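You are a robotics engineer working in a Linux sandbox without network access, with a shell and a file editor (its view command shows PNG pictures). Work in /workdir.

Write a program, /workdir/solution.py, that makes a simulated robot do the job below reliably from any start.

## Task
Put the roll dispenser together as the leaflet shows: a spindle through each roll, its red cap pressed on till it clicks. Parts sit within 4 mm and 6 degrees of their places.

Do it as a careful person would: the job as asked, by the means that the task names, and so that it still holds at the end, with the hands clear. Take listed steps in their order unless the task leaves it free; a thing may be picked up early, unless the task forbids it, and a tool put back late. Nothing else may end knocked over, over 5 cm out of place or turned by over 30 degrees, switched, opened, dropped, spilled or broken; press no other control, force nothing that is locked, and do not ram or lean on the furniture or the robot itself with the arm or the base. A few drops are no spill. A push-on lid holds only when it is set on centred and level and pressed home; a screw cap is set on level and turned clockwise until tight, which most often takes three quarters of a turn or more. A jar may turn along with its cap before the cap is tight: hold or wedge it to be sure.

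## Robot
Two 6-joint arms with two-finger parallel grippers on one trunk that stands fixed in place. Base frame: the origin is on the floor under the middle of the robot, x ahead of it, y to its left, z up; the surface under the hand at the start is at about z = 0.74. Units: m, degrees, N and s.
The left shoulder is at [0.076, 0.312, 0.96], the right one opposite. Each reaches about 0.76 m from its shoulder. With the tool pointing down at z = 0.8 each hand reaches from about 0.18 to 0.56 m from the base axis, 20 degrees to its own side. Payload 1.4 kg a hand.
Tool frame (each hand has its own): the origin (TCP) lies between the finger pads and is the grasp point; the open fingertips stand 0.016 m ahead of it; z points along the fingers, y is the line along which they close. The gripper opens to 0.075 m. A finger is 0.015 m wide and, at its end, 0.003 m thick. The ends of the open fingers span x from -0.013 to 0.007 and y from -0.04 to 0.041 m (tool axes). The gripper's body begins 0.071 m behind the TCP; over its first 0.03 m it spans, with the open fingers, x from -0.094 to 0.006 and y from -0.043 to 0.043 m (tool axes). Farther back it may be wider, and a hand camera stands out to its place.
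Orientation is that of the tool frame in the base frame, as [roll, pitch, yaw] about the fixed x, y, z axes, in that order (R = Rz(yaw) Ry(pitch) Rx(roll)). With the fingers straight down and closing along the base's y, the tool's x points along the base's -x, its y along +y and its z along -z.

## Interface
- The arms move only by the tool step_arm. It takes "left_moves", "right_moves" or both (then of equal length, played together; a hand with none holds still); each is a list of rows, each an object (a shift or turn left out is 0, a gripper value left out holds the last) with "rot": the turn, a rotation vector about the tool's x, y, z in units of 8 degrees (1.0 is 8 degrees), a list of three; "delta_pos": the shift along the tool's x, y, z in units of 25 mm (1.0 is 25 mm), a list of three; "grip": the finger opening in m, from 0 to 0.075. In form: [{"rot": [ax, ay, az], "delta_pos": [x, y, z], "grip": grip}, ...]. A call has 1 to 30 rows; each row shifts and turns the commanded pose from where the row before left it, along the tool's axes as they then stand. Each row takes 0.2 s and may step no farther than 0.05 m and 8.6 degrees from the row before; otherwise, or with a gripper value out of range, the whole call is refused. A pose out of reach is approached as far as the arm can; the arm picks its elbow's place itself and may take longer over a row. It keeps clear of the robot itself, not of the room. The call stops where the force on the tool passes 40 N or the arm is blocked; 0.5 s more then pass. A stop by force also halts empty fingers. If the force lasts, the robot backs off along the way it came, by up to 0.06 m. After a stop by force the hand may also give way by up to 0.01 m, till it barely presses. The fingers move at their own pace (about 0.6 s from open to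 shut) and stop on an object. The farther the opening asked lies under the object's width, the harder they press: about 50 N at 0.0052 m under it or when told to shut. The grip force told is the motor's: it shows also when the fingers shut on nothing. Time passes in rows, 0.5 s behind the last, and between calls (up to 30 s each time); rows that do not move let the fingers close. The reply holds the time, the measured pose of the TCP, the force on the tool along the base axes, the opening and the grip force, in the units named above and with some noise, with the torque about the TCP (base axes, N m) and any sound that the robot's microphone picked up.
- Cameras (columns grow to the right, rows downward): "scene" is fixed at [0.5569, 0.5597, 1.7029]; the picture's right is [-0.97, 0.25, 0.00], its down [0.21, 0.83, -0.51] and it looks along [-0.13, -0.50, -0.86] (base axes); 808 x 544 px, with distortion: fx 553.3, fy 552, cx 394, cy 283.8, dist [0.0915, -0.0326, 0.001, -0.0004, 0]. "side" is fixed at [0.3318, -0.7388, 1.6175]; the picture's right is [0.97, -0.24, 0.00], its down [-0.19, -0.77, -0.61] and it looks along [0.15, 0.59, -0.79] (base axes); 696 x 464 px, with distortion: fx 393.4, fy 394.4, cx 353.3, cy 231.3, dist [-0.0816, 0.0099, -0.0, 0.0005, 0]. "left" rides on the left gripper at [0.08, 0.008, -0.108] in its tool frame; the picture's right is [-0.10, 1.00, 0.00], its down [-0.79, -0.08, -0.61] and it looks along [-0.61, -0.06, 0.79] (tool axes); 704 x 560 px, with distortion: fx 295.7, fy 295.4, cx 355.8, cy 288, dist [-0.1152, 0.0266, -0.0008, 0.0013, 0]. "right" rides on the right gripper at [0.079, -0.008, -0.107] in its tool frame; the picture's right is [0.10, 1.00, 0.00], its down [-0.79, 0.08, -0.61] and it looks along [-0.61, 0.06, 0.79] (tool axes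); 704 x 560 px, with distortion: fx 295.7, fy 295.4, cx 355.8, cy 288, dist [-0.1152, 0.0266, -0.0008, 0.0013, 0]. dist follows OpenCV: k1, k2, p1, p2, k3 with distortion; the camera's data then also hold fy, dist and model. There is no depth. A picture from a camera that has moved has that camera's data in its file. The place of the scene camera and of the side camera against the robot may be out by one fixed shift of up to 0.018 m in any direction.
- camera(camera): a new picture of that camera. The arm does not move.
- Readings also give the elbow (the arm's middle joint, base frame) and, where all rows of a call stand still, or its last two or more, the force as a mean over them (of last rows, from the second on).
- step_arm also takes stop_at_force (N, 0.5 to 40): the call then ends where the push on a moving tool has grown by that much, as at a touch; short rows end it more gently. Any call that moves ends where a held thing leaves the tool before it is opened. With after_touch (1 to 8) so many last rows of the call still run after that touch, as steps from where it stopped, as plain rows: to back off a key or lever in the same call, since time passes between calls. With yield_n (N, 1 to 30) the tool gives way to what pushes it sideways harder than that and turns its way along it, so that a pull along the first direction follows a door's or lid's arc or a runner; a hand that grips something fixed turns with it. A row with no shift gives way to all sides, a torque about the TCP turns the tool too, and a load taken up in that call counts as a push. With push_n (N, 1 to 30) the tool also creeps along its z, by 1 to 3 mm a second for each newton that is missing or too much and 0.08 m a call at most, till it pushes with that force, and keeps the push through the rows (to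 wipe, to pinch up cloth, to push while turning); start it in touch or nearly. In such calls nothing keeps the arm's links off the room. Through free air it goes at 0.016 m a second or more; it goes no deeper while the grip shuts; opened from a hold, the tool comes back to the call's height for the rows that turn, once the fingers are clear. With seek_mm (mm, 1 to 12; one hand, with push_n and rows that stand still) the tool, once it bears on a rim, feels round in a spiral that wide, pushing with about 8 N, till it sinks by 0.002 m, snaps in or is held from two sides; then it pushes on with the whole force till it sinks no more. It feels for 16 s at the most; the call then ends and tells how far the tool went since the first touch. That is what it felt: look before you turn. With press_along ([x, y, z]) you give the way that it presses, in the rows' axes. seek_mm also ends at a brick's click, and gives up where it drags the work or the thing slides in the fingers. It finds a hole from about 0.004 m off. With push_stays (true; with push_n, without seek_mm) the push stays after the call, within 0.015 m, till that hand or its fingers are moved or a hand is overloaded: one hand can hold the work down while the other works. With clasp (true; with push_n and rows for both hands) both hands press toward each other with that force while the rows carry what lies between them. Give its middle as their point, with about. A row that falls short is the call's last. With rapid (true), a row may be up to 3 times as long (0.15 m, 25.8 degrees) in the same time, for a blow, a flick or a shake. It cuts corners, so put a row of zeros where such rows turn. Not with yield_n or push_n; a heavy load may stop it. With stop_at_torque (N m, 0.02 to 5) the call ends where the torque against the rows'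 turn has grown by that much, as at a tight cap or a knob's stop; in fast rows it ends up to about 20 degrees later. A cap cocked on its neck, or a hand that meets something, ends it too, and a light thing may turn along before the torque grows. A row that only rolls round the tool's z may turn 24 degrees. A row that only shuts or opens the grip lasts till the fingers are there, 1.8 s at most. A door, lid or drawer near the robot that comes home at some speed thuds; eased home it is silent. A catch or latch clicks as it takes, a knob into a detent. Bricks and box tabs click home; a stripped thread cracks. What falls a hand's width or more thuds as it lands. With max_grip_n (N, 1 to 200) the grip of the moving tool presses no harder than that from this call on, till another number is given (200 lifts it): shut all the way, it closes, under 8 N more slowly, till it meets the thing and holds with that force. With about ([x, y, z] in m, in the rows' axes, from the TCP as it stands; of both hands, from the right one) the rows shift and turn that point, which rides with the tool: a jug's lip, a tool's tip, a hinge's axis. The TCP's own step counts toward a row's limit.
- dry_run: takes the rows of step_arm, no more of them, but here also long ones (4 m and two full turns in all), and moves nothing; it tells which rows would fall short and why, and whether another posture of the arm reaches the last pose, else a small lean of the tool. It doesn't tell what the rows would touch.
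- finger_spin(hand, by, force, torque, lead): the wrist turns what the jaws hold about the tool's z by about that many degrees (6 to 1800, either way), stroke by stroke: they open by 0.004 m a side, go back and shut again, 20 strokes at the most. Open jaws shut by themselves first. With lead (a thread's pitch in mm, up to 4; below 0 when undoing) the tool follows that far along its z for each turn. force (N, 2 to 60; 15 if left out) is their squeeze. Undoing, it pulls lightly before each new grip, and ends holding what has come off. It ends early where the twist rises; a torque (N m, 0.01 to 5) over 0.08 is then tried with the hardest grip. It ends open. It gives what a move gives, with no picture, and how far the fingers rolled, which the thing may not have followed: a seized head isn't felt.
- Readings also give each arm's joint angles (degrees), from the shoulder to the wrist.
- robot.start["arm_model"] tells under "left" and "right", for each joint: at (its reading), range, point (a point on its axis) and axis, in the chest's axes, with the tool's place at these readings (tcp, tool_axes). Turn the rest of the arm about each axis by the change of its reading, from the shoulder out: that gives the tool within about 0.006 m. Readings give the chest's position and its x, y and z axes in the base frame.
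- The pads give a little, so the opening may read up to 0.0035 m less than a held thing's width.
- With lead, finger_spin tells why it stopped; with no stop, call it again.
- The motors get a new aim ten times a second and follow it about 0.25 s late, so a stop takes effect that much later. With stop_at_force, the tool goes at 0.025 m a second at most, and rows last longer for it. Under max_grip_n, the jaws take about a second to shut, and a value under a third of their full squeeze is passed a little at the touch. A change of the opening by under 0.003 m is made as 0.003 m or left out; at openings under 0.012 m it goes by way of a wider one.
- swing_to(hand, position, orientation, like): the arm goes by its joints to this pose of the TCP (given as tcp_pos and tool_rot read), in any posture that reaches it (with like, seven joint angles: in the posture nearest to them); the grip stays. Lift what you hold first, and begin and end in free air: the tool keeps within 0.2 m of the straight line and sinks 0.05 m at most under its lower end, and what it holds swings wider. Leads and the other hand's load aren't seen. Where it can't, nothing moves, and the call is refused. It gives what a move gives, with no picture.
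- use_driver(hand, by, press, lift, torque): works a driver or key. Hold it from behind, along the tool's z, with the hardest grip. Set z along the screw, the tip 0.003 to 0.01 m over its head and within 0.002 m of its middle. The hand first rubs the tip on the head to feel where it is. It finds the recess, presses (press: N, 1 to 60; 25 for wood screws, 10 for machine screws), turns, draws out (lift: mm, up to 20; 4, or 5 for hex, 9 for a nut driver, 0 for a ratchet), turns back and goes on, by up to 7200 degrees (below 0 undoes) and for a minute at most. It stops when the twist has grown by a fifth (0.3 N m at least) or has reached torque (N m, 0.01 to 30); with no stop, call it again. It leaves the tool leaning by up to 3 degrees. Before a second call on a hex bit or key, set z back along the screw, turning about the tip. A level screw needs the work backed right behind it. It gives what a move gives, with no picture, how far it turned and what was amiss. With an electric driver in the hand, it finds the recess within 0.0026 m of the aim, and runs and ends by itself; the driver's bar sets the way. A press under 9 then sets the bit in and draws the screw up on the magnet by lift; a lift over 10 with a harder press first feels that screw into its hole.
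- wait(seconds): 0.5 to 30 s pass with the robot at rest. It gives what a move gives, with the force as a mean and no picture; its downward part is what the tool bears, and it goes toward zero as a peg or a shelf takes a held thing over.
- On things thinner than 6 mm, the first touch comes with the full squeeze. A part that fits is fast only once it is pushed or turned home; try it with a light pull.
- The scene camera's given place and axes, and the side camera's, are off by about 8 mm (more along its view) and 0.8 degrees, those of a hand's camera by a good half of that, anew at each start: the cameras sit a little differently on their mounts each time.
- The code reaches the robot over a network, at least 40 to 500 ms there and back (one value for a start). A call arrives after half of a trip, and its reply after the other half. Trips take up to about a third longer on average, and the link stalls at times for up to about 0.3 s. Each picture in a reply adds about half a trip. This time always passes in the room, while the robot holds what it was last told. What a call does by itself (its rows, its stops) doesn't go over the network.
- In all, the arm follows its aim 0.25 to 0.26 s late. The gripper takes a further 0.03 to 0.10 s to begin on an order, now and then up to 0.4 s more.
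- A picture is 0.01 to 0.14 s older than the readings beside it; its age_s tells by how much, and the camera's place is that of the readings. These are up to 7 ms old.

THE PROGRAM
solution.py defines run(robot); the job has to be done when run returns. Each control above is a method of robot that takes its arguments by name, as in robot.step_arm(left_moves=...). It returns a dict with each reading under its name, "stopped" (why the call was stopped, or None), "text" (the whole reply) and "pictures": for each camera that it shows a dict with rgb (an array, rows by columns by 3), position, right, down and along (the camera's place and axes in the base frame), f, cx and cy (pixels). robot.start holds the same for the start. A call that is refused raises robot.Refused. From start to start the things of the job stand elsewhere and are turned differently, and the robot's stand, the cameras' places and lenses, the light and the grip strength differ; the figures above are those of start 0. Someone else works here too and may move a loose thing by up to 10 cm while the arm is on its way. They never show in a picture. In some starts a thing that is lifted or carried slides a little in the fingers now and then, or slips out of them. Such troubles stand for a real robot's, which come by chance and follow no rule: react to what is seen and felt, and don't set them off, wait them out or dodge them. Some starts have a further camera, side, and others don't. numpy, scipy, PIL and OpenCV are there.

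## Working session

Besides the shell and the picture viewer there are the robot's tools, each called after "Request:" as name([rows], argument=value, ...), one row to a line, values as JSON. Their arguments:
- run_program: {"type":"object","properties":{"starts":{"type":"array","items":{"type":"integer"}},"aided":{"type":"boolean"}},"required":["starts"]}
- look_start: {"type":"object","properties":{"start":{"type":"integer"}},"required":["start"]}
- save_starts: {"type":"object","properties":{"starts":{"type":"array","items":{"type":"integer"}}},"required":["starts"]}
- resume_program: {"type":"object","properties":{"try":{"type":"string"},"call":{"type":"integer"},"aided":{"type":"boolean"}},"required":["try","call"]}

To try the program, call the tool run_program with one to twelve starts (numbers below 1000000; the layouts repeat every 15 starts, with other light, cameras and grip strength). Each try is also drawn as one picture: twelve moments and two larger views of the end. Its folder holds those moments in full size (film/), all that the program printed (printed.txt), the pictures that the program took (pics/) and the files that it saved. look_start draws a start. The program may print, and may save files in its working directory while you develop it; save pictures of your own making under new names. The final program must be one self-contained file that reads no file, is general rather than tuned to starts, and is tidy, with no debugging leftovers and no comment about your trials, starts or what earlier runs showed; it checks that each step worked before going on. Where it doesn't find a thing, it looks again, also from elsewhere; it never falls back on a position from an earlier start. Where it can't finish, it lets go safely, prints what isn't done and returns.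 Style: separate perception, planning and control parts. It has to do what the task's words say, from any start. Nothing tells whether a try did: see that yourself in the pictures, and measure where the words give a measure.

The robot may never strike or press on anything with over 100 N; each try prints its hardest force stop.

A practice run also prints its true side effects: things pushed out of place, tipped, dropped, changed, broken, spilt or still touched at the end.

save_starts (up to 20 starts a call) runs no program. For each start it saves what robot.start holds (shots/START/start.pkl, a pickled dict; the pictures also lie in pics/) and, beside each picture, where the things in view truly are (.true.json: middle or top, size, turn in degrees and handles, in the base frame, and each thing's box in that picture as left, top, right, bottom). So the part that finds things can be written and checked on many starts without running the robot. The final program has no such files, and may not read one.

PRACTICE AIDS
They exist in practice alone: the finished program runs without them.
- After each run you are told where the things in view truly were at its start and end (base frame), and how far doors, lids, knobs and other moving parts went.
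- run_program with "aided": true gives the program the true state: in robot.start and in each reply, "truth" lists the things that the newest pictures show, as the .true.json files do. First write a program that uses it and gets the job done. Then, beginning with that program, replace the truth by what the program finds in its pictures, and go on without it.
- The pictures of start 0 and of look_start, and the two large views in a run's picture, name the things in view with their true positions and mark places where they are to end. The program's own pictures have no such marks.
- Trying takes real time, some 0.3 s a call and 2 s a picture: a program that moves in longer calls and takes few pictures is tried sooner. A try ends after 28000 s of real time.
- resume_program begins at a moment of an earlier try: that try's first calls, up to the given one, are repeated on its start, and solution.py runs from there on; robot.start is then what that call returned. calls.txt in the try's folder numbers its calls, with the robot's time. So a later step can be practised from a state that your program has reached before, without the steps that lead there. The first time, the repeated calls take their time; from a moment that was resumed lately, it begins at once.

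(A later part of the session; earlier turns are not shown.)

```bash
cd /workdir; cat src/a_geom.py src/b_kin.py src/c_shape.py src/x_cal.py
```

```text
"""Assembles the roll dispenser: three rolls, three spindles, three caps and the guide bar.

The file has five parts: geometry, the robot's kinematics, perception, planning and control.
Lengths are in metres and angles in radians; poses are 4 x 4 matrices in the base frame.
"""
import itertools

import cv2
import numpy as np
from scipy import ndimage
from scipy.spatial import ConvexHull
from scipy.spatial.transform import Rotation

# ======================================================================================
# Geometry
# ======================================================================================
MM = 0.001
DEG = np.pi / 180
EX, EY, EZ = np.eye(3)


def unit(v):
    v = np.asarray(v, float)
    return v / np.maximum(np.linalg.norm(v, axis=-1, keepdims=True), 1e-12)


def turn(vector):
    """Rotation matrix of a rotation vector."""
    return cv2.Rodrigues(np.asarray(vector, float))[0]


def turn_vector(R):
    return Rotation.from_matrix(R).as_rotvec()


def pose(p=(0, 0, 0), R=None):
    T = np.eye(4)
    T[:3, 3] = p
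    if R is not None:
        T[:3, :3] = R
    return T


def flat_pose(x, y, z, yaw):
    return pose((x, y, z), turn(EZ * yaw))


def inverse(T):
    return pose(-T[:3, :3].T @ T[:3, 3], T[:3, :3].T)


def apply(T, points):
    return np.asarray(points) @ T[:3, :3].T + T[:3, 3]


def shifted(T, shift):
    return pose(T[:3, 3] + shift, T[:3, :3])


def nudged(T, twist):
    """T shifted by twist[:3] and turned about its own origin by twist[3:] (outer axes)."""
    return pose(T[:3, 3] + twist[:3], turn(twist[3:]) @ T[:3, :3])


def twist_between(A, B):
    """The twist with nudged(A, twist) == B."""
    return np.r_[B[:3, 3] - A[:3, 3], turn_vector(B[:3, :3] @ A[:3, :3].T)]


def heading(T):
    return np.arctan2(T[1, 0], T[0, 0])


def wrap(angle, period=2 * np.pi):
    return (angle + period / 2) % period - period / 2


def line_of_poses(A, B, step, angle_step=6 * DEG):
    """Evenly spaced poses from A (left out) to B."""
    twist = twist_between(A, B)
    count = max(1, int(np.ceil(max(np.linalg.norm(twist[:3]) / step, np.linalg.norm(twist[3:]) / angle_step))))
    return [nudged(A, twist * k / count) for k in range(1, count + 1)]


# ======================================================================================
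# Kinematics
# ======================================================================================
SIDE = {'left': 1.0, 'right': -1.0}
HANDS = tuple(SIDE)
SHOULDER_OFFSET, UPPER_ARM, FOREARM, WRIST_DROP = 0.02, 0.264, (0.245, 0.06), 0.074
WRIST_IN_TOOL = np.array([-0.044, 0.0, -0.1663])
TOOL_DOWN = np.diag([-1.0, 1.0, -1.0])
JOINT_LOW = np.array([-110, -60, 2, -88, -88, -118]) * DEG
JOINT_HIGH = np.array([110, 118, 175, 88, 88, 118]) * DEG


def shoulder(hand):
    return np.array([0.06, 0.3 * SIDE[hand], 0.96])


def joints_of_reading(hand, angles):
    """Joint angles in a convention that is the same for both arms."""
    a, s = np.radians(angles), SIDE[hand]
    return np.array([-s * a[0], a[1], a[3], a[4], s * (a[5] - np.pi / 2), s * a[6]])


def chain(hand, q):
    """The tool's pose, and a point on and the direction of each joint's axis."""
    R = turn(EZ * q[0])
    pitch_axis = R[:, 1]
    points = [shoulder(hand), shoulder(hand) + R[:, 0] * SHOULDER_OFFSET]
    R = R @ turn(EY * q[1])
    points.append(points[-1] + R[:, 2] * UPPER_ARM)
    R = R @ turn(EY * (q[2] - np.pi / 2))
    points.append(points[-1] + R[:, 0] * FOREARM[0] + R[:, 2] * FOREARM[1])
    R = R @ turn(EY * (q[3] - np.pi / 2))
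    wrist, yaw_axis = points[-1] - R[:, 2] * WRIST_DROP, R[:, 0]
    R = R @ turn(EX * q[4])
    roll_axis = R[:, 2]
    R = R @ turn(EZ * q[5]) @ TOOL_DOWN
    axes = [EZ, pitch_axis, pitch_axis, pitch_axis, yaw_axis, roll_axis]
    return pose(wrist - R @ WRIST_IN_TOOL, R), np.array(points + [wrist, wrist]), np.array(axes)


def forward(hand, q):
    return chain(hand, q)[0]


def solve_joints(hand, T):
    """Joint angles for one pose or a stack of poses, and how far they stay from their limits."""
    T = np.asarray(T)
    R = T[..., :3, :3]
    w = T[..., :3, 3] + R @ WRIST_IN_TOOL - shoulder(hand)
    q1 = np.arctan2(w[..., 1], w[..., 0])
    out = np.stack([np.cos(q1), np.sin(q1), 0 * q1], -1)
    across = np.cross(EZ, out)
    up = -R[..., :, 2]
    q5 = np.arcsin(np.clip(-(up * across).sum(-1), -1, 1))
    lean = np.arctan2((up * out).sum(-1), up[..., 2])
    yaw_axis = out * np.cos(lean)[..., None] - EZ * np.sin(lean)[..., None]
    q6 = np.arctan2((-R[..., :, 0] * np.cross(up, yaw_axis)).sum(-1), (-R[..., :, 0] * yaw_axis).sum(-1))
    r = np.hypot(w[..., 0], w[..., 1]) - SHOULDER_OFFSET + WRIST_DROP * np.sin(lean)
    z = w[..., 2] + WRIST_DROP * np.cos(lean)
    fore = np.hypot(*FOREARM)
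    cosine = (r * r + z * z - UPPER_ARM ** 2 - fore ** 2) / (2 * UPPER_ARM * fore)
    bend = np.arccos(np.clip(cosine, -1, 1))
    q2 = np.arctan2(r, z) - np.arctan2(fore * np.sin(bend), UPPER_ARM + fore * np.cos(bend))
    q3 = bend + np.arctan2(FOREARM[1], FOREARM[0])
    q = np.stack([q1, q2, q3, lean + np.pi - q2 - q3, q5, q6], -1)
    margin = np.minimum(q - JOINT_LOW, JOINT_HIGH - q).min(-1)
    return q, np.where(cosine < 1, np.minimum(margin, (bend - 14 * DEG) / 2), -cosine)


def tool_turn(azimuth=0.0, lean=0.0, spin=0.0):
    """Fingers down, spun about their axis, then leant outward along the given azimuth."""
    return turn(EZ * azimuth) @ turn(EY * -lean) @ turn(EZ * spin) @ TOOL_DOWN


# ======================================================================================
# Shapes of the parts and of the gripper
# ======================================================================================
class Shape:
    """Convex pieces (for hiding and for clearance) and the edges that a camera can see."""
    SPACING = 3 * MM

    def __init__(self):
        self.pieces, self.corners, self.creases, self.tubes = [], [], [], []

    def piece(self, corners):
        hull = ConvexHull(corners)
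        planes = hull.equations[np.unique(hull.equations.round(6) + 0.0, axis=0, return_index=True)[1]]
        self.pieces.append(planes)
        self.corners.append(np.asarray(corners))
        return planes

    def hull(self, corners, colour):
        """A convex polyhedron; corners in mm."""
        corners = np.array(corners, float) * MM
        planes = self.piece(corners)
        touches = np.abs(corners @ planes[:, :3].T + planes[:, 3]) < 1e-7
        for i, j in itertools.combinations(range(len(corners)), 2):
            faces = np.flatnonzero(touches[i] & touches[j])
            if len(faces) == 2 and planes[faces[0], :3] @ planes[faces[1], :3] < 0.9:
                for point in self.along(corners[i], corners[j]):
                    self.creases.append((point, unit(corners[j] - corners[i]), *planes[faces, :3], colour))
        return self

    def box(self, xs, ys, zs, colour):
        return self.hull(list(itertools.product(xs, ys, zs)), colour)

    def prism(self, xs, section, colour):
        return self.hull([(x, y, z) for x in xs for y, z in section], colour)

    def turned(self, profile, colour, T=np.eye(4), solid=True):
        """A surface of revolution about T's x axis: (x, radius) in mm, outside to the left of the line."""
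        profile = np.array(profile, float) * MM
        steps = unit(np.diff(profile, axis=0))
        normals = np.c_[-steps[:, 1], steps[:, 0]]
        axis = T[:3, 0]

        def spokes(count):
            angles = np.arange(count) * 2 * np.pi / count
            return np.outer(np.cos(angles), T[:3, 1]) + np.outer(np.sin(angles), T[:3, 2])
        for (x, r), before, after in zip(profile[1:-1], normals, normals[1:]):
            for spoke in spokes(24 if r < 12 * MM else 48):
                self.creases.append((T[:3, 3] + x * axis + r * spoke, np.cross(axis, spoke),
                                     before[0] * axis + before[1] * spoke, after[0] * axis + after[1] * spoke, colour))
        for (x0, r0), (x1, r1) in zip(profile, profile[1:]):
            if r0 == r1 and x1 > x0:
                self.tubes.append((self.along(T[:3, 3] + x0 * axis, T[:3, 3] + x1 * axis), axis, r0, colour))
        if solid:
            ends = profile[profile[:, 1] == profile[:, 1].max()]
            self.piece(np.vstack([T[:3, 3] + x * axis + r * spokes(12) for x, r in ends]))
        return self

    def along(self, a, b):
        count = max(1, int(np.linalg.norm(b - a) / self.SPACING + 0.37))
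        return a + np.outer((np.arange(count) + 0.5) / count, b - a)

    def done(self):
        """Packs the pieces into one array and drops the edges where two of them join."""
        most = max(map(len, self.pieces))
        self.planes = np.array([np.resize(p, (most, 4)) for p in self.pieces])
        corners = np.vstack(self.corners)
        self.low, self.high = corners.min(0), corners.max(0)
        point, tangent, n1, n2, colour = (np.array(c) for c in zip(*self.creases))
        apart = 0.3 * MM * unit(n1 - n2)
        keep = np.minimum(self.distance(point + apart), self.distance(point - apart)) > -0.05 * MM
        self.creases = [c[keep] for c in (point, tangent, n1, n2, colour)]
        return self

    def distance(self, points):
        """Distance of points from the nearest piece (never too large; below zero inside)."""
        flat = self.planes.reshape(-1, 4)
        heights = points @ flat[:, :3].T + flat[:, 3]
        return heights.reshape(len(points), *self.planes.shape[:2]).max(2).min(1)

    def hides(self, points, eye, grown=-0.3 * MM):
        """Which points lie behind a piece as seen from the eye."""
        flat = self.planes.reshape(-1, 4)
        size = (len(points), *self.planes.shape[:2])
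        height = (points @ flat[:, :3].T + flat[:, 3] - grown).reshape(size)
        slope = ((eye - points) @ flat[:, :3].T).reshape(size)
        cut = -height / np.where(np.abs(slope) < 1e-9, 1e-9, slope)
        enter = np.where(slope <= -1e-9, cut, 0).max(2)
        leave = np.where(slope > -1e-9, cut, 1).min(2)
        return (np.maximum(enter, 0) < leave).any(1)

    def outline(self, eye):
        """Edge points that face the eye: place, direction, way out (zero for inner edges), colour."""
        point, tangent, n1, n2, colour = self.creases
        view = unit(eye - point)
        f1, f2 = (view * n1).sum(1), (view * n2).sum(1)
        seen = np.maximum(f1, f2) > 0.05
        rim = np.minimum(f1, f2) < 0
        seen &= rim | (np.minimum(f1, f2) > 0.1)
        parts = [(point[seen], tangent[seen], (unit(n1 + n2) * rim[:, None])[seen], colour[seen])]
        for centres, axis, radius, colour in self.tubes:
            toward = eye - centres[0] - axis * (axis @ (eye - centres[0]))
            ratio = radius / np.linalg.norm(toward)
            if ratio < 0.9:
                for sign in (1, -1):
                    out = ratio * unit(toward) + sign * np.sqrt(1 - ratio ** 2) * np.cross(axis, unit(toward))
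                    same = np.ones((len(centres), 1))
                    parts.append((centres + radius * out, same * axis, same * out, np.full(len(centres), colour)))
        return [np.concatenate(c) for c in zip(*parts)]


UPRIGHT = turn(EY * -np.pi / 2)
import pickle, time
def read_pose(r, h):
    return pose(r[h+'_tcp_pos'], Rotation.from_euler('xyz', r[h+'_tool_rot'], degrees=True).as_matrix())
def rows_of(T0, path, grip=None):
    out = []
    for T in path:
        D = inverse(T0) @ T
        row = {'rot': list(turn_vector(D[:3,:3])/DEG/8), 'delta_pos': list(D[:3,3]/0.025)}
        if grip is not None: row['grip'] = grip
        out.append(row); T0 = T
    return out
def run(robot):
    st = {'r': robot.start}; log = [('start', robot.start)]
    def go(h, T, grip=None, pic=True, tag=''):
        T0 = read_pose(st['r'], h)
        q0 = solve_joints(h, T0)[0]; q1, m = solve_joints(h, T)
        assert m > 2*DEG, (T, m)
        n = 1
        while True:
            path = [forward(h, q0+(q1-q0)*k/n) for k in range(1, n+1)]
            rows = rows_of(T0, path, grip)
            if max(max(np.linalg.norm(r['rot']), np.linalg.norm(r['delta_pos'])/1.8) for r in rows) < 1: break
            n += 1
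        for i in range(0, len(rows), 30):
            r = st['r'] = robot.step_arm(**{h+'_moves': rows[i:i+30]})
        e = twist_between(T, read_pose(r, h))/([MM]*3+[DEG]*3)
        print(tag, h, n, r['time'], e.round(1), r[h+'_wrist_force'], r[h+'_width'], r['stopped'], [k for k in r if 'reach' in k])
        if pic:
            r = st['r'] = robot.wait(seconds=0.5)
            print('    after wait', (twist_between(T, read_pose(r, h))/([MM]*3+[DEG]*3)).round(1))
            log.append((h, r, robot.camera(camera=h)['pictures'][h], tag))
    rng = np.random.default_rng(1)
    centre = np.array([0.553, -0.029, 0.76])
    park = {h: pose((0.25, 0.45*SIDE[h], 0.98), TOOL_DOWN) for h in HANDS}
    for h in HANDS[::-1]:
        poses = []
        while len(poses) < 14:
            p = np.array([rng.uniform(0.3, 0.58), rng.uniform(-0.22, 0.15)*-SIDE[h]-0.03, rng.uniform(0.86, 0.95)])
            R = tool_turn(rng.uniform(-180, 180)*DEG, rng.uniform(0, 45)*DEG, 0)
            R = R @ turn(EZ*rng.uniform(-180, 180)*DEG)
            T = pose(p, R)
            if solve_joints(h, T)[1] < 6*DEG: continue
            cam = apply(T, (0.08, 0, -0.108)); d = R.T @ (centre-cam)
            u, v = d[1]/(d @ [-.61, 0, .79]), (d @ [-.79, 0, -.61])/(d @ [-.61, 0, .79])
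            if d @ [-.61, 0, .79] > 0 and abs(u) < .6 and -.7 < v < -.1 and cam[2] > 0.88 and apply(T, (-.1, 0, -.07))[0] < 0.63: poses.append(T)
        poses.sort(key=lambda T: solve_joints(h, T)[0][5])
        grips = [0.075, 0.06, 0.045, 0.03, 0.015, 0.0, 0.075]
        for k, T in enumerate(poses):
            go(h, T, grips[k % 7], tag='rand')
        T = pose((0.42, 0.08*SIDE[h], 0.88), tool_turn(0, 10*DEG))
        go(h, T, 0.075, tag='ref')
        for tw in ([.02, 0, 0, 0, 0, 0], [0, .02, 0, 0, 0, 0], [0, 0, 0, 0, 0, .15]):
            for s in (1, -1):
                go(h, nudged(T, s*np.array(tw)), pic=False)
                go(h, T, tag='back')
        if h == 'right':
            for k in range(6):
                go(h, nudged(read_pose(st['r'], h), np.array([0, 0.001, 0, 0, 0, 0])), pic=False, tag='small y')
            for k in range(6):
                go(h, nudged(read_pose(st['r'], h), np.array([0, 0, -0.001, 0, 0, 0])), pic=False, tag='small z')
            go(h, pose((0.3, -0.2, 0.95), TOOL_DOWN), pic=False)
    go('left', pose((0.3, 0.25, 0.93), TOOL_DOWN), pic=False)
    go('left', pose((0.33, 0.14, 0.90), tool_turn(-90*DEG, 40*DEG)), tag='see')
    go('right', pose((0.33, -0.08, 0.85), TOOL_DOWN), pic=False)
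    log.append(('left', st['r'], robot.camera(camera='left')['pictures']['left'], 'see'))
    go('right', pose((0.33, -0.08, 0.85), tool_turn(90*DEG)), pic=False)
    log.append(('left', st['r'], robot.camera(camera='left')['pictures']['left'], 'see'))
    pickle.dump(log, open('log.pkl', 'wb'))
```

```bash
cd /workdir; cat shapes_dev.py eng.py mont.py crop.py; cat shots/4/pics/*scene*.true.json | head -150
```

```text
def frame_shape(tb=12,xi=105,yw=-74,c0=-44,pitch=60,hs=7.3,zs=28.5,ch=4,px=90,py=-89,pz=30,pr=4,pt=3,L=80,a=20,za=23,b=24,zb=23,f=10.7,g=14,xo=113,yb=104,yf=-104,top=58):
    s=Shape().box((-xo,xo),(yf,yb),(0,tb),'pale')
    C=[c0+k*pitch for k in range(3)]
    ends=[yw]+[c+d for c in C for d in (-hs,hs)]+[yb]
    for side in (1,-1):
        xs=(side*xi,side*xo)
        s.box(xs,(yw,yb),(tb,zs),'pale')
        for y0,y1 in zip(ends[::2],ends[1::2]):
            s.prism(xs,[(y0,zs),(y1,zs),(y1,top-ch),(y1-ch,top),(y0+ch,top),(y0,top-ch)],'pale')
        s.turned([(tb,pr),(pz-3,pr),(pz,pt),(pz,0)],'steel',pose((side*px*MM,py*MM,0),UPRIGHT))
        for c in C:
            s.prism((-L,L),[(c+side*y,z) for y,z in [(f,tb),(a,za),(b,zb),(g,tb)]],'pale')
    return s.done()
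def cap_shape(r=13.8,h=12,bore=7.5,ch=1.5):
    return Shape().turned([(-h,0),(-h,r-ch),(-h+ch,r),(h,r),(h,bore),(0,bore)],'red').done()
def roll_shape(core=12,r=22,h=100):
    return Shape().turned([(-70,core),(-h,core),(-h,r),(h,r),(h,core),(70,core)],'pale').done()
def spindle_shape(r=6,tr=3.5,tl=4,k=111,kr=13.8,ch=1.2,h=133):
    return Shape().turned([(-h,0),(-h,tr),(-h+tl,r),(k,r)],'steel').turned([(k,r),(k,kr-ch),(k+ch,kr),(h-ch,kr),(h,kr-ch),(h,0)],'dark').done()
def bar_shape(hx=90,hr=5,w=10,h=11,l=110):
    s=Shape().box((-l,l),(-w,w),(-h,h),'grey')
    for x in (-hx,hx): s.turned([(-h+5,hr),(-h,hr),(-h,hr+2)],'dark',pose((x*MM,0,0),UPRIGHT),False).turned([(h,hr+2),(h,hr),(h-5,hr)],'dark',pose((x*MM,0,0),UPRIGHT),False)
    return s.done()
def rest_shape(l=100,w=80,t=5,bx=80,bw=6,a=9,b=13,za=24,zb=20,c=3,zc=12):
    s=Shape().box((-l,l),(-w,w),(0,t),'wood')
    for x in (-bx,bx):
        for y in (-60,0,60):
            for d in (1,-1): s.prism((x-bw,x+bw),[(y+d*c,zc),(y+d*a,za),(y+d*b,zb),(y+d*b,t),(y+d*c,t)],'wood')
    return s.done()
import pickle,json,glob
for f in ('src/a_geom.py','src/b_kin.py','src/c_shape.py','shapes_dev.py'): exec(open('/workdir/'+f).read())
np.set_printoptions(precision=2,suppress=True,linewidth=170)
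def cam_pose(p): return pose(p['position'],Rotation.from_matrix(np.array([p['right'],p['down'],p['along']]).T).as_matrix())
def project(p,X):
    x,y=X[...,0]/X[...,2],X[...,1]/X[...,2]; k1,k2,p1,p2,_=p['dist']; r=x*x+y*y; d=1+k1*r+k2*r*r
    return np.stack([p['f']*(x*d+2*p1*x*y+p2*(r+2*x*x))+p['cx'],p['fy']*(y*d+p1*(r+2*y*y)+2*p2*x*y)+p['cy']],-1)
def sample(img,u):
    return cv2.remap(img,u[...,0].astype(np.float32),u[...,1].astype(np.float32),cv2.INTER_LINEAR,borderMode=cv2.BORDER_REPLICATE)
def prep(p):
    if 'mix' not in p:
        f=cv2.GaussianBlur(p['rgb'].astype(np.float32),(0,0),0.7); p['mix']=f-0.5*f.mean(2,keepdims=True); p['lum']=f.mean(2)
        p['blue']=np.log((f[...,2]+4)/(f[...,0]+4))
def edges(p,S,T,mask=None):
    """T: shape->camera"""
    eye=inverse(T)[:3,3]; X,t,o,c=S.outline(eye); Xc=apply(T,X); u=project(p,Xc)
    ok=~S.hides(X,eye)&(Xc[:,2]>0.03)&(u>5).all(1)&(u[:,0]<698)&(u[:,1]<554)&(np.abs(Xc[:,:2]/Xc[:,2:]).max(1)<1.6)
    if mask is not None: ok&=sample(mask,u[None])[0]<0.01
    tt=project(p,apply(T,X+t*1e-4))-u; ok&=np.linalg.norm(tt,axis=1)>0.3e-4*p['f']/Xc[:,2]; tt=unit(tt); n=np.c_[-tt[:,1],tt[:,0]]
    d=((project(p,apply(T,X+o*1e-4))-u)*n).sum(1); n*=np.where(d<0,-1,1)[:,None]
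    return np.flatnonzero(ok),X[ok],u[ok],n[ok],o[ok].any(1)
def search(p,u,n,R,sig):
    s=np.arange(-R-1,R+1.01,0.5); t=np.c_[n[:,1],-n[:,0]]
    prof=sum(sample(p['mix'],u[:,None]+n[:,None]*s[:,None]+t[:,None]*k) for k in (-1,0,1))/3
    g=np.linalg.norm(prof[:,2:]-prof[:,:-2],axis=2); s=s[1:-1]
    pk=(g[:,1:-1]>=g[:,2:])&(g[:,1:-1]>g[:,:-2])&(g[:,1:-1]>2.0)
    sc=np.where(pk,np.sqrt(g[:,1:-1])*np.exp(-.5*(s[1:-1]/sig)**2),0); i=sc.argmax(1)+1; r=np.arange(len(u))
    a,b,c=g[r,i-1],g[r,i],g[r,i+1]
    return s[i]+.25*(a-c)/np.minimum(a-2*b+c,-1e-6),np.where(sc.max(1)>0,np.minimum(b/8,1),0)
def jac(p,T,X):
    J=[]
    u=project(p,apply(T,X))
    for k in range(6):
        d=np.zeros(6); d[k]=1e-5; J.append((project(p,apply(nudged(T,d),X))-u)/1e-5)
    return np.stack(J,-1)
def fine(p,S,T,mask,sched=((6,4),(4,2.5),(3,1.5),(2,1),(2,1)),prior=(.02,.02,.02,.1,.1,.1)):
    T0=T
    for R,sig in sched:
        idx,X,u,n,rim=edges(p,S,T,mask); d,w=search(p,u,n,R,sig); J=np.einsum('ni,nik->nk',n,jac(p,T,X)); x=np.zeros(6); e=twist_between(T0,T); L=np.diag(1/np.square(prior))
        for it in range(6):
            r=d-J@x; W=w/(1+(r/(sig*.5))**2)**2; x=np.linalg.solve(J.T@(J*W[:,None])+L,J.T@(W*d)-L@e)
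        T=nudged(T,x)
    return T,(w*(np.abs(r)<1)).sum()/len(r),np.sqrt((W*r*r).sum()/W.sum()),len(r)
def draw(p,items,z=1):
    im=cv2.resize(p['rgb'][:,:,::-1],None,fx=z,fy=z,interpolation=cv2.INTER_CUBIC)
    for S,T,mask in items:
        idx,X,u,n,rim=edges(p,S,T,mask)
        for a,b in zip(u,rim): cv2.circle(im,tuple(((a+.5)*z*16-8).astype(int).tolist()),10,(255,0,255) if b else (0,0,255),-1,shift=4)
    return im
def darkmask(p):
    m=(p['lum']<75)&(np.abs(p['blue'])<0.3); m[:230]=0
    m=cv2.morphologyEx(m.astype(np.uint8),cv2.MORPH_OPEN,np.ones((5,5),np.uint8)); m[430:]=1
    return cv2.dilate(m,np.ones((11,11),np.uint8)).astype(np.float32)
def coarse(p,S,T,mask,P,sig,rng):
    for lvl,(k,off) in enumerate(((1,8),(.45,4),(.2,2),(.1,1.5))):
        idx,X,u,n,rim=edges(p,S,T,mask); sel=np.flatnonzero(rim); sel=rng.permutation(sel)[:250]
        J=jac(p,T,X[sel]); D=rng.normal(size=(3000,6))*sig*k; D[0]=0
        U=u[sel]+np.einsum('nik,mk->mni',J,D); Pb=cv2.GaussianBlur(P,(0,0),off*.6)
        sc=(sample(Pb,U-n[sel]*off)-sample(Pb,U+n[sel]*off)).mean(1)
        T=nudged(T,D[np.argsort(-sc)[:8]].mean(0))
    return T
def truth(start):
    T={}
    for f in glob.glob(f'/workdir/shots/{start}/pics/*.true.json'):
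        for t in json.load(open(f))['things']:
            if 'centre' in t: T[(t['name'],tuple(t['centre']))]=t
    return [T[k] for k in sorted(T)]
def tpose(t): return flat_pose(*t['centre'][:2],0.74,t['yaw']*DEG)
def read_pose(r,h): return pose(r[h+'_tcp_pos'],Rotation.from_euler('xyz',r[h+'_tool_rot'],degrees=True).as_matrix())
from scipy.spatial import cKDTree
import inspect
def defaults(fn): return {k:v.default for k,v in inspect.signature(fn).parameters.items()}
def refine(fn,names,views,iters=4,R=2,sig=1.2,P=None,prior=(.02,.02,.02,.1,.1,.1),pp=3.):
    """views: list of [p,T,mask]"""
    P=P or defaults(fn)
    for it in range(iters):
        S=fn(**P); Ss=[fn(**{**P,k:P[k]+1e-3}) for k in names]; A=np.eye(len(names))/pp**2; b=np.zeros(len(names)); tot=[]
        for v in views:
            p,T,m=v; T=v[1]=fine(p,S,T,m,((R,sig),),prior)[0]
            idx,X,u,n,rim=edges(p,S,T,m); d,w=search(p,u,n,R,sig); J=np.einsum('ni,nik->nk',n,jac(p,T,X)); eye=inverse(T)[:3,3]; K=[]
            for s in Ss:
                X2=s.outline(eye)[0]; dd,ii=cKDTree(X2).query(X); K.append(((project(p,apply(T,X2[ii]))-u)*n).sum(1)/1e-3*(dd<2e-5))
            K=np.array(K).T; W=w/(1+(d/(sig*.6))**2)**2; H=np.linalg.inv(J.T@(J*W[:,None])+np.diag(1/np.square(prior)))
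            K=K-J@H@(J.T@(K*W[:,None])); A+=K.T@(K*W[:,None]); b+=K.T@(W*d); tot.append(np.sqrt((W*d*d).sum()/W.sum()))
        for k,x in zip(names,np.linalg.solve(A,b)): P[k]+=x
    print('rms %.3f'%np.mean(tot),{k:(round(float(P[k]),2),round(float(s),2)) for k,s in zip(names,np.sqrt(np.diag(np.linalg.inv(A))))})
    return P
import sys,cv2,numpy as np,os
def mont(files,out,cols=2,scale=1.0):
    ims=[]
    for f in files:
        im=cv2.imread(f) if isinstance(f,str) else f
        if isinstance(f,str): cv2.putText(im,os.path.basename(f),(5,20),0,0.6,(0,255,255),2)
        ims.append(cv2.resize(im,None,fx=scale,fy=scale,interpolation=cv2.INTER_AREA if scale<1 else cv2.INTER_CUBIC))
    h=max(i.shape[0] for i in ims); w=max(i.shape[1] for i in ims)
    rows=(len(ims)+cols-1)//cols
    M=np.zeros((rows*h,cols*w,3),np.uint8)
    for k,i in enumerate(ims):
        M[k//cols*h:k//cols*h+i.shape[0],k%cols*w:k%cols*w+i.shape[1]]=i
    cv2.imwrite(out,M)
if __name__=='__main__':
    mont(sys.argv[4:],sys.argv[1],int(sys.argv[2]),float(sys.argv[3]))
import sys,cv2,numpy as np
def crop(f,x0,y0,x1,y1,s,gain=True,grid=20):
    im=cv2.imread(f) if isinstance(f,str) else f
    c=im[y0:y1,x0:x1].astype(np.float32)
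    if gain:
        lo,hi=np.percentile(c,[3,99.8]); c=np.clip((c-lo)/(hi-lo),0,1)**gain*255
    c=cv2.resize(c,None,fx=s,fy=s,interpolation=cv2.INTER_CUBIC).clip(0,255).astype(np.uint8)
    for x in range((x0//grid+1)*grid,x1,grid):
        X=int((x-x0+.5)*s); cv2.line(c,(X,0),(X,8),(0,0,255),1); cv2.putText(c,str(x),(X-12,20),0,0.4,(0,0,255),1)
        for y in range((y0//grid+1)*grid,y1,grid):
            cv2.circle(c,(X,int((y-y0+.5)*s)),1,(0,0,255),-1)
    for y in range((y0//grid+1)*grid,y1,grid):
        Y=int((y-y0+.5)*s); cv2.putText(c,str(y),(0,Y+4),0,0.4,(0,0,255),1)
    return c
if __name__=='__main__':
    a=sys.argv
    cv2.imwrite(a[2],crop(a[1],*map(int,a[3:7]),float(a[7]),float(a[8]) if len(a)>8 else 1))
{"time_s": 0.0, "things": [{"name": "dispenser frame", "centre": [0.493, -0.258, 0.769], "size": [0.226, 0.208, 0.058], "yaw": -93.0, "tilt": 0, "foot_top_z": [0.74, 0.798], "box": [374, 216, 519, 332]}, {"name": "baking paper refill", "centre": [0.507, -0.023, 0.762], "size": [0.2, 0.044, 0.044], "yaw": -89.0, "tilt": 0, "foot_top_z": [0.74, 0.784], "box": [365, 213, 416, 241]}, {"name": "cling film refill", "centre": [0.711, 0.067, 0.762], "size": [0.2, 0.044, 0.044], "yaw": -25.0, "tilt": 0, "foot_top_z": [0.74, 0.784], "box": [410, 160, 458, 182]}, {"name": "food bag refill", "centre": [0.256, -0.202, 0.762], "size": [0.2, 0.044, 0.044], "yaw": -96.0, "tilt": 0, "foot_top_z": [0.74, 0.784], "box": [304, 269, 369, 349]}, {"name": "spindle", "centre": [0.441, -0.524, 0.761], "size": [0.028, 0.028, 0.266], "yaw": -4.0, "tilt": 90, "foot_top_z": [0.746, 0.776], "box": [470, 317, 587, 429]}, {"name": "spindle", "centre": [0.501, -0.528, 0.761], "size": [0.028, 0.028, 0.266], "yaw": -4.0, "tilt": 90, "foot_top_z": [0.746, 0.776], "box": [494, 304, 612, 411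]}, {"name": "spindle", "centre": [0.561, -0.532, 0.761], "size": [0.028, 0.028, 0.266], "yaw": -4.0, "tilt": 90, "foot_top_z": [0.746, 0.776], "box": [517, 293, 636, 394]}, {"name": "guide bar", "centre": [0.291, -0.575, 0.751], "size": [0.22, 0.02, 0.022], "yaw": -58.0, "tilt": 0, "foot_top_z": [0.74, 0.762], "box": [413, 406, 554, 471]}, {"name": "end cap", "centre": [0.324, 0.133, 0.754], "size": [0.028, 0.028, 0.024], "yaw": 26.0, "tilt": 90, "foot_top_z": [0.738, 0.77], "box": [278, 210, 292, 223]}, {"name": "end cap", "centre": [0.359, 0.228, 0.754], "size": [0.028, 0.028, 0.024], "yaw": 25.0, "tilt": 90, "foot_top_z": [0.738, 0.77], "box": [272, 187, 286, 200]}, {"name": "end cap", "centre": [0.458, 0.16, 0.754], "size": [0.028, 0.028, 0.024], "yaw": 2.0, "tilt": 90, "foot_top_z": [0.738, 0.77], "box": [320, 185, 333, 199]}, {"name": "spindle rest", "centre": [0.501, -0.517, 0.752], "size": [0.2, 0.16, 0.024], "yaw": -94.0, "tilt": 0, "foot_top_z": [0.74, 0.764], "box": [470, 299, 608, 416]}, {"name": "leaflet", "centre": [0.724, -0.283, 0.873], "size": [0.42, 0.193, 0.265], "yaw": -88.0, "tilt": 0, "foot_top_z": [0.74, 1.005], "box": [433, 91, 671, 314]}]}
```

View /workdir/start0/pics/000_scene.png

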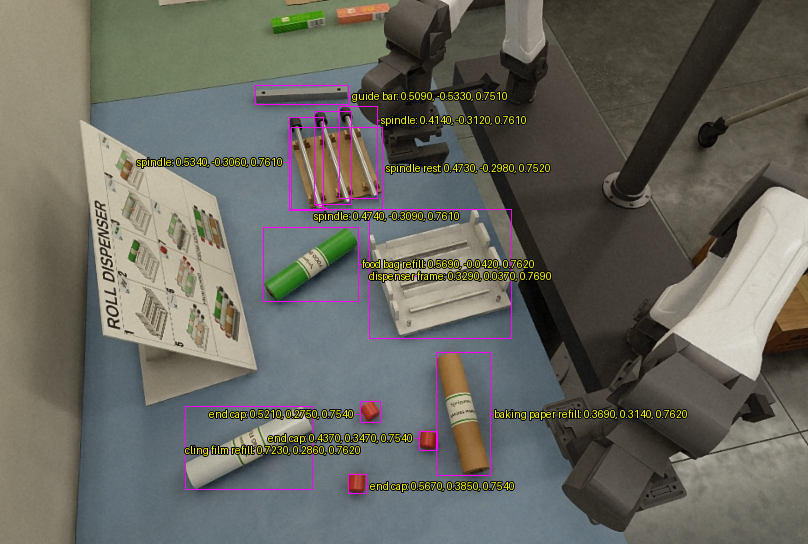

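View /workdir/v/m0.png

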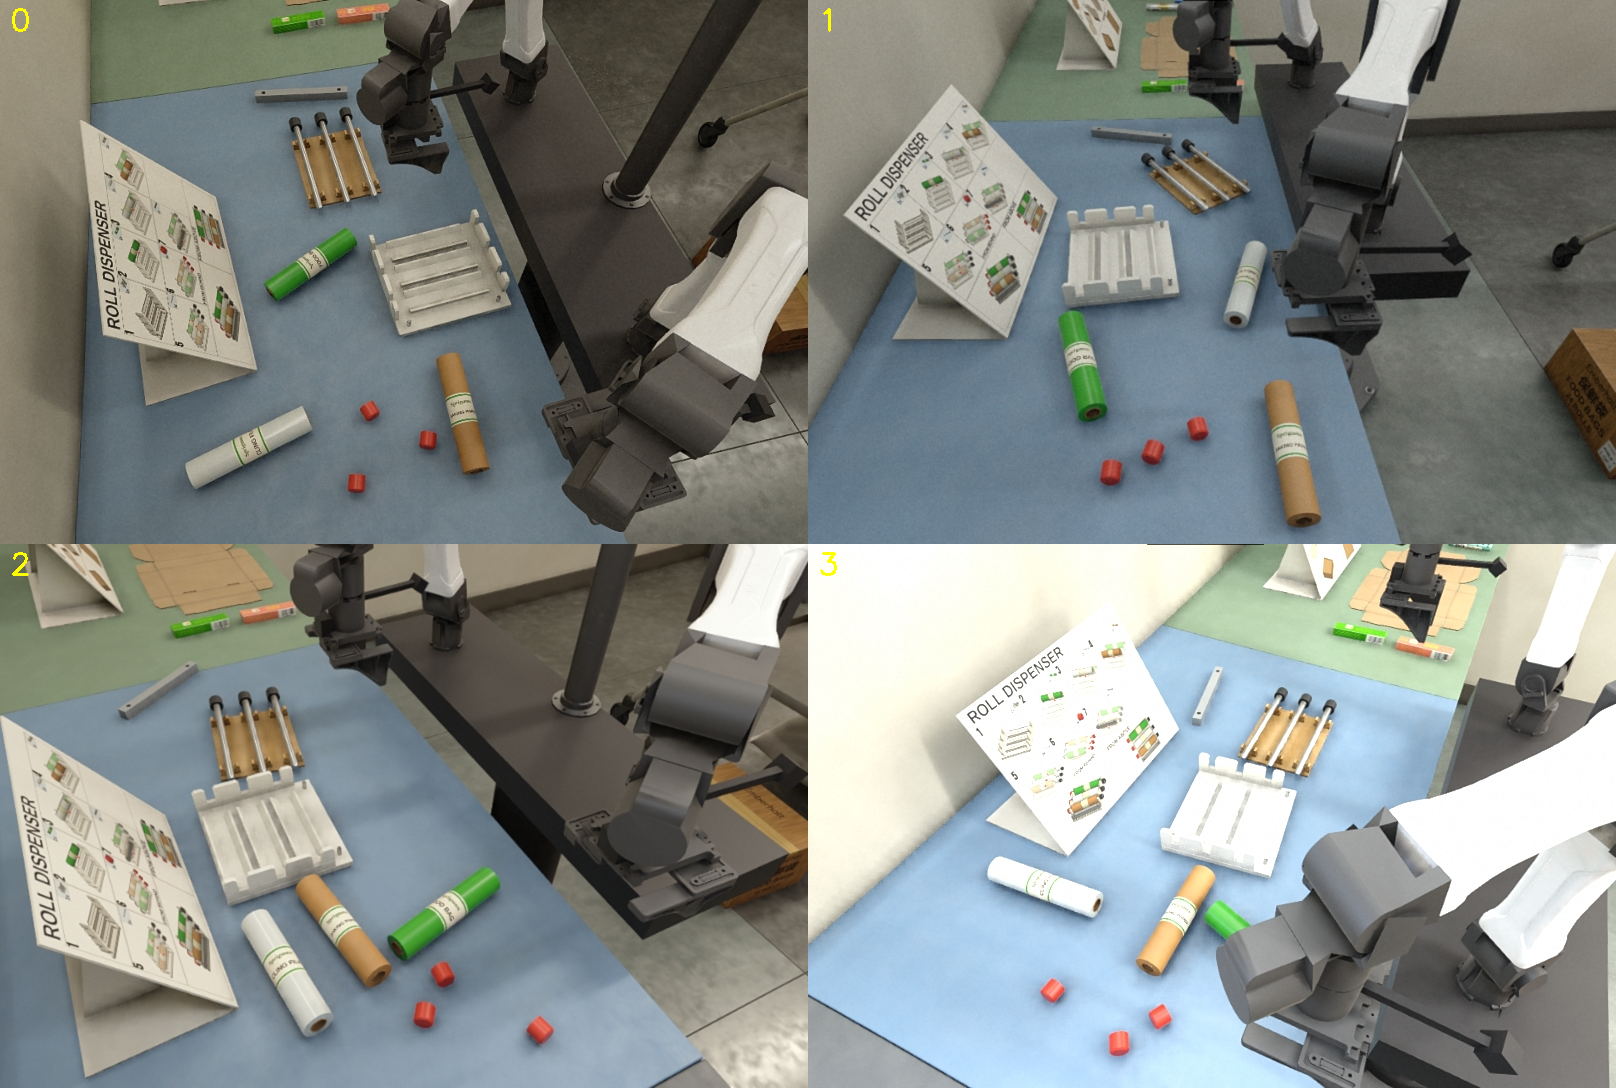

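```bash
cd /workdir; ls runs/003_start4 runs/003_start4/pics runs/004_start2/pics | head -100; cat t8.py t9.py; nproc; free -g
```

```text
runs/003_start4:
calls.txt
film
film.png
log.pkl
pics
printed.txt
solution.py

runs/003_start4/pics:
000_left.json
000_left.png
000_right.json
000_right.png
000_scene.json
000_scene.png
000_side.json
000_side.png
003_right.json
003_right.png
007_right.json
007_right.png
009_right.json
009_right.png
011_right.json
011_right.png
014_right.json
014_right.png
016_right.json
016_right.png
019_right.json
019_right.png
021_right.json
021_right.png
023_right.json
023_right.png
026_right.json
026_right.png
028_right.json
028_right.png
031_right.json
031_right.png
033_right.json
033_right.png
035_right.json
035_right.png
038_right.json
038_right.png
040_right.json
040_right.png
042_left.json
042_left.png
045_left.json
045_left.png
047_left.json
047_left.png
049_left.json
049_left.png
052_left.json
052_left.png

runs/004_start2/pics:
000_left.json
000_left.png
000_right.json
000_right.png
000_scene.json
000_scene.png
000_side.json
000_side.png
003_right.json
003_right.png
007_right.json
007_right.png
010_right.json
010_right.png
014_right.json
014_right.png
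017_right.json
017_right.png
021_right.json
021_right.png
024_right.json
024_right.png
028_right.json
028_right.png
031_right.json
031_right.png
035_right.json
035_right.png
038_right.json
038_right.png
042_right.json
042_right.png
045_right.json
045_right.png
049_right.json
049_right.png
053_right.json
053_right.png
exec(open('eng.py').read())
from scipy.optimize import least_squares
D=pickle.load(open('fit4b.pkl','rb'))[:42]
F0=tpose([t for t in truth(2) if t['name']=='dispenser frame'][0])
def gravity(h,q):
    T,P,A=chain(h,q); tip=apply(T,(-.044,0,-.08))
    ms=[(1.3,(P[1]+P[2])/2,1),(0.95,(P[2]+P[3])/2,2),(.45,P[3],3),(.4,P[4],4),(.75,tip,5)]
    return np.array([sum(m*np.cross(c-P[j],-9.81*EZ)@A[j] for m,c,k in ms if k>=j) for j in range(6)])
rows=[]
for h,r,p,T in D:
    tool=read_pose(r,h); q=solve_joints(h,tool)[0]; rows.append((h,q,inverse(tool)@cam_pose(p),T,gravity(h,q),np.array(r[h+'_wrist_force'])))
print(np.array([x[4] for x in rows]).std(0),np.array([x[4] for x in rows]).mean(0))
for h in HANDS: print(np.std([x[2][:3,3]/MM for x in rows if x[0]==h],0))
def res(x,mode,show=False):
    F=nudged(F0,np.r_[x[:2],0,0,0,x[2]]); out=[x[:3]/[.0005,.0005,.005]]
    par={}
    for i,h in enumerate(HANDS):
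        y=x[3+24*i:][:24]; par[h]=y; out+=[y[:6]/(3*DEG),y[6:12]/([.005]*3+[.01]*3),y[12:18]/(.5*DEG if mode>0 else 1e-6),y[18:24]/([.01]*3+[.03]*3 if mode>1 else 1e-6)]
        if show: print(h,'off',y[:6]/DEG,'mount',y[6:12]/([MM]*3+[DEG]*3),'\n  sag',y[12:18]/DEG,'base',y[18:]/([MM]*3+[DEG]*3))
    E=[]
    for h,q,M,T,g,f in rows:
        y=par[h]; B=nudged(pose(shoulder(h)),y[18:24])@inverse(pose(shoulder(h)))
        C=B@forward(h,q+y[:6]+y[12:18]*g)@nudged(M,y[6:12]); A=C@T
        E.append(twist_between(A,F)/([MM]*3+[DEG]*3))
    E=np.array(E)
    if show: print('res',E.std(0),'\n',E[14:21].T,'\n',E[35:42].T) if mode==1 else print('res',E.std(0))
    return np.concatenate(out+[(E/[1,1,1,.15,.15,.15]).ravel()])
for mode in (0,1,2):
    r=least_squares(res,np.zeros(51),args=(mode,),x_scale=.01); print(mode,r.cost); res(r.x,mode,True)
exec(open('eng.py').read())
from mont import mont
log=pickle.load(open('runs/003_start4/log.pkl','rb'))
pics=[]
for r in log:
    if 'taken' in r:
        (h,p),=r['pictures'].items(); prep(p); pics.append((h,p))
names='003 007 009 011 014 016 019 021 023 026 028 031 033 035 038 040 042 045 047 049 052'.split(); pics=dict(zip(names,pics))
TR=truth(4); rng=np.random.default_rng(0)
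def cls(p,c):
    f=cv2.GaussianBlur(p['rgb'].astype(np.float32),(0,0),1)+4; R,G,B=f.transpose(2,0,1)
    return {'red':R>1.6*G,'pale':(p['blue']<0.06)&(p['blue']>-0.3)&(p['lum']>90),'grey':(p['blue']<0.1)&(p['blue']>-.2)&(p['lum']>60),'wood':(R>1.1*G)&(G>1.25*B),'green':G>1.4*R,'sp':(abs(p['blue']+.05)<0.15)}[c].astype(np.float32)
def views(S,name,c,keys,z=None,dyaw=0,sig=(.012,.012,.012,.04,.04,.04),minq=.45):
    out=[]
    for k in keys:
        h,p=pics[k]; m=darkmask(p); P=cls(p,c)
        for t in TR:
            if t['name']!=name: continue
            F=flat_pose(*t['centre'][:2],z or t['centre'][2],(t['yaw']+dyaw)*DEG); C=cam_pose(p)
            if h=='right': C=nudged(C,np.array([0,.007,.004,-4*DEG,0,2.5*DEG]))
            T=inverse(C)@F
            if T[2,3]>.33 or len(edges(p,S,T,m)[0])<25: continue
            best=None
            for _ in range(4):
                try: res=fine(p,S,coarse(p,S,T,m,P,np.array(sig),rng),m)
                except Exception as e: continue
                if best is None or res[1]>best[1]: best=res
            if best and best[1]>minq: out.append([p,best[0],m]); print(name,k,np.round(best[1:],2),end='; ')
    print(); return out
ims=[]
def show(fn,P,V,n,size=110):
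    for p,T,m in V[:n]:
        u=project(p,T[:3,3]).astype(int); z=440/size/2; im=draw(p,[(fn(**P),T,m)],z); x,y=np.clip(u-size,0,None)
        ims.append(im[int(y*z):int((y+2*size)*z),int(x*z):int((x+2*size)*z)])
V=views(cap_shape(),'end cap','red',['042','045','047','049','052'],dyaw=-90); P=refine(cap_shape,['h','bore','ch'],V); show(cap_shape,P,V[5:],2,50)
V=views(bar_shape(),'guide bar','grey',['019','021']); TR.append(dict(name='b2',centre=[.269,-.586,.751],yaw=-67)); V+=views(bar_shape(),'b2','grey',['028'],minq=.3); P=refine(bar_shape,['hx','hr','w'],V); show(bar_shape,P,V[-1:],1,290)
V=views(roll_shape(),'cling film refill','pale',['047','049','052','007']); P=refine(roll_shape,['core'],V); show(roll_shape,P,V,1)
V=views(rest_shape(),'spindle rest','wood',['023','026','003','007','016'],0.74,minq=.2); P=refine(rest_shape,'t bx bw a b za zb'.split(),V,8,4,2.5); show(rest_shape,P,V,2,170)
S=spindle_shape(); V2=[]
for p,T,m in V:
    for y in (-.06,0,.06):
        r=fine(p,S,T@pose((.011,y,.021)),m); print(np.round(r[1:],2),(inverse(T)@r[0])[:3,3]/MM); V2.append([p,r[0],m])
P=refine(spindle_shape,'r tr tl k kr ch'.split(),V2,6); show(spindle_shape,P,V2[1::7],2,200)
mont(ims,'v/a.png',4,1)
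2
               total        used        free      shared  buff/cache   available
Mem:               3           0           3           0           0           3
Swap:              0           0           0
```

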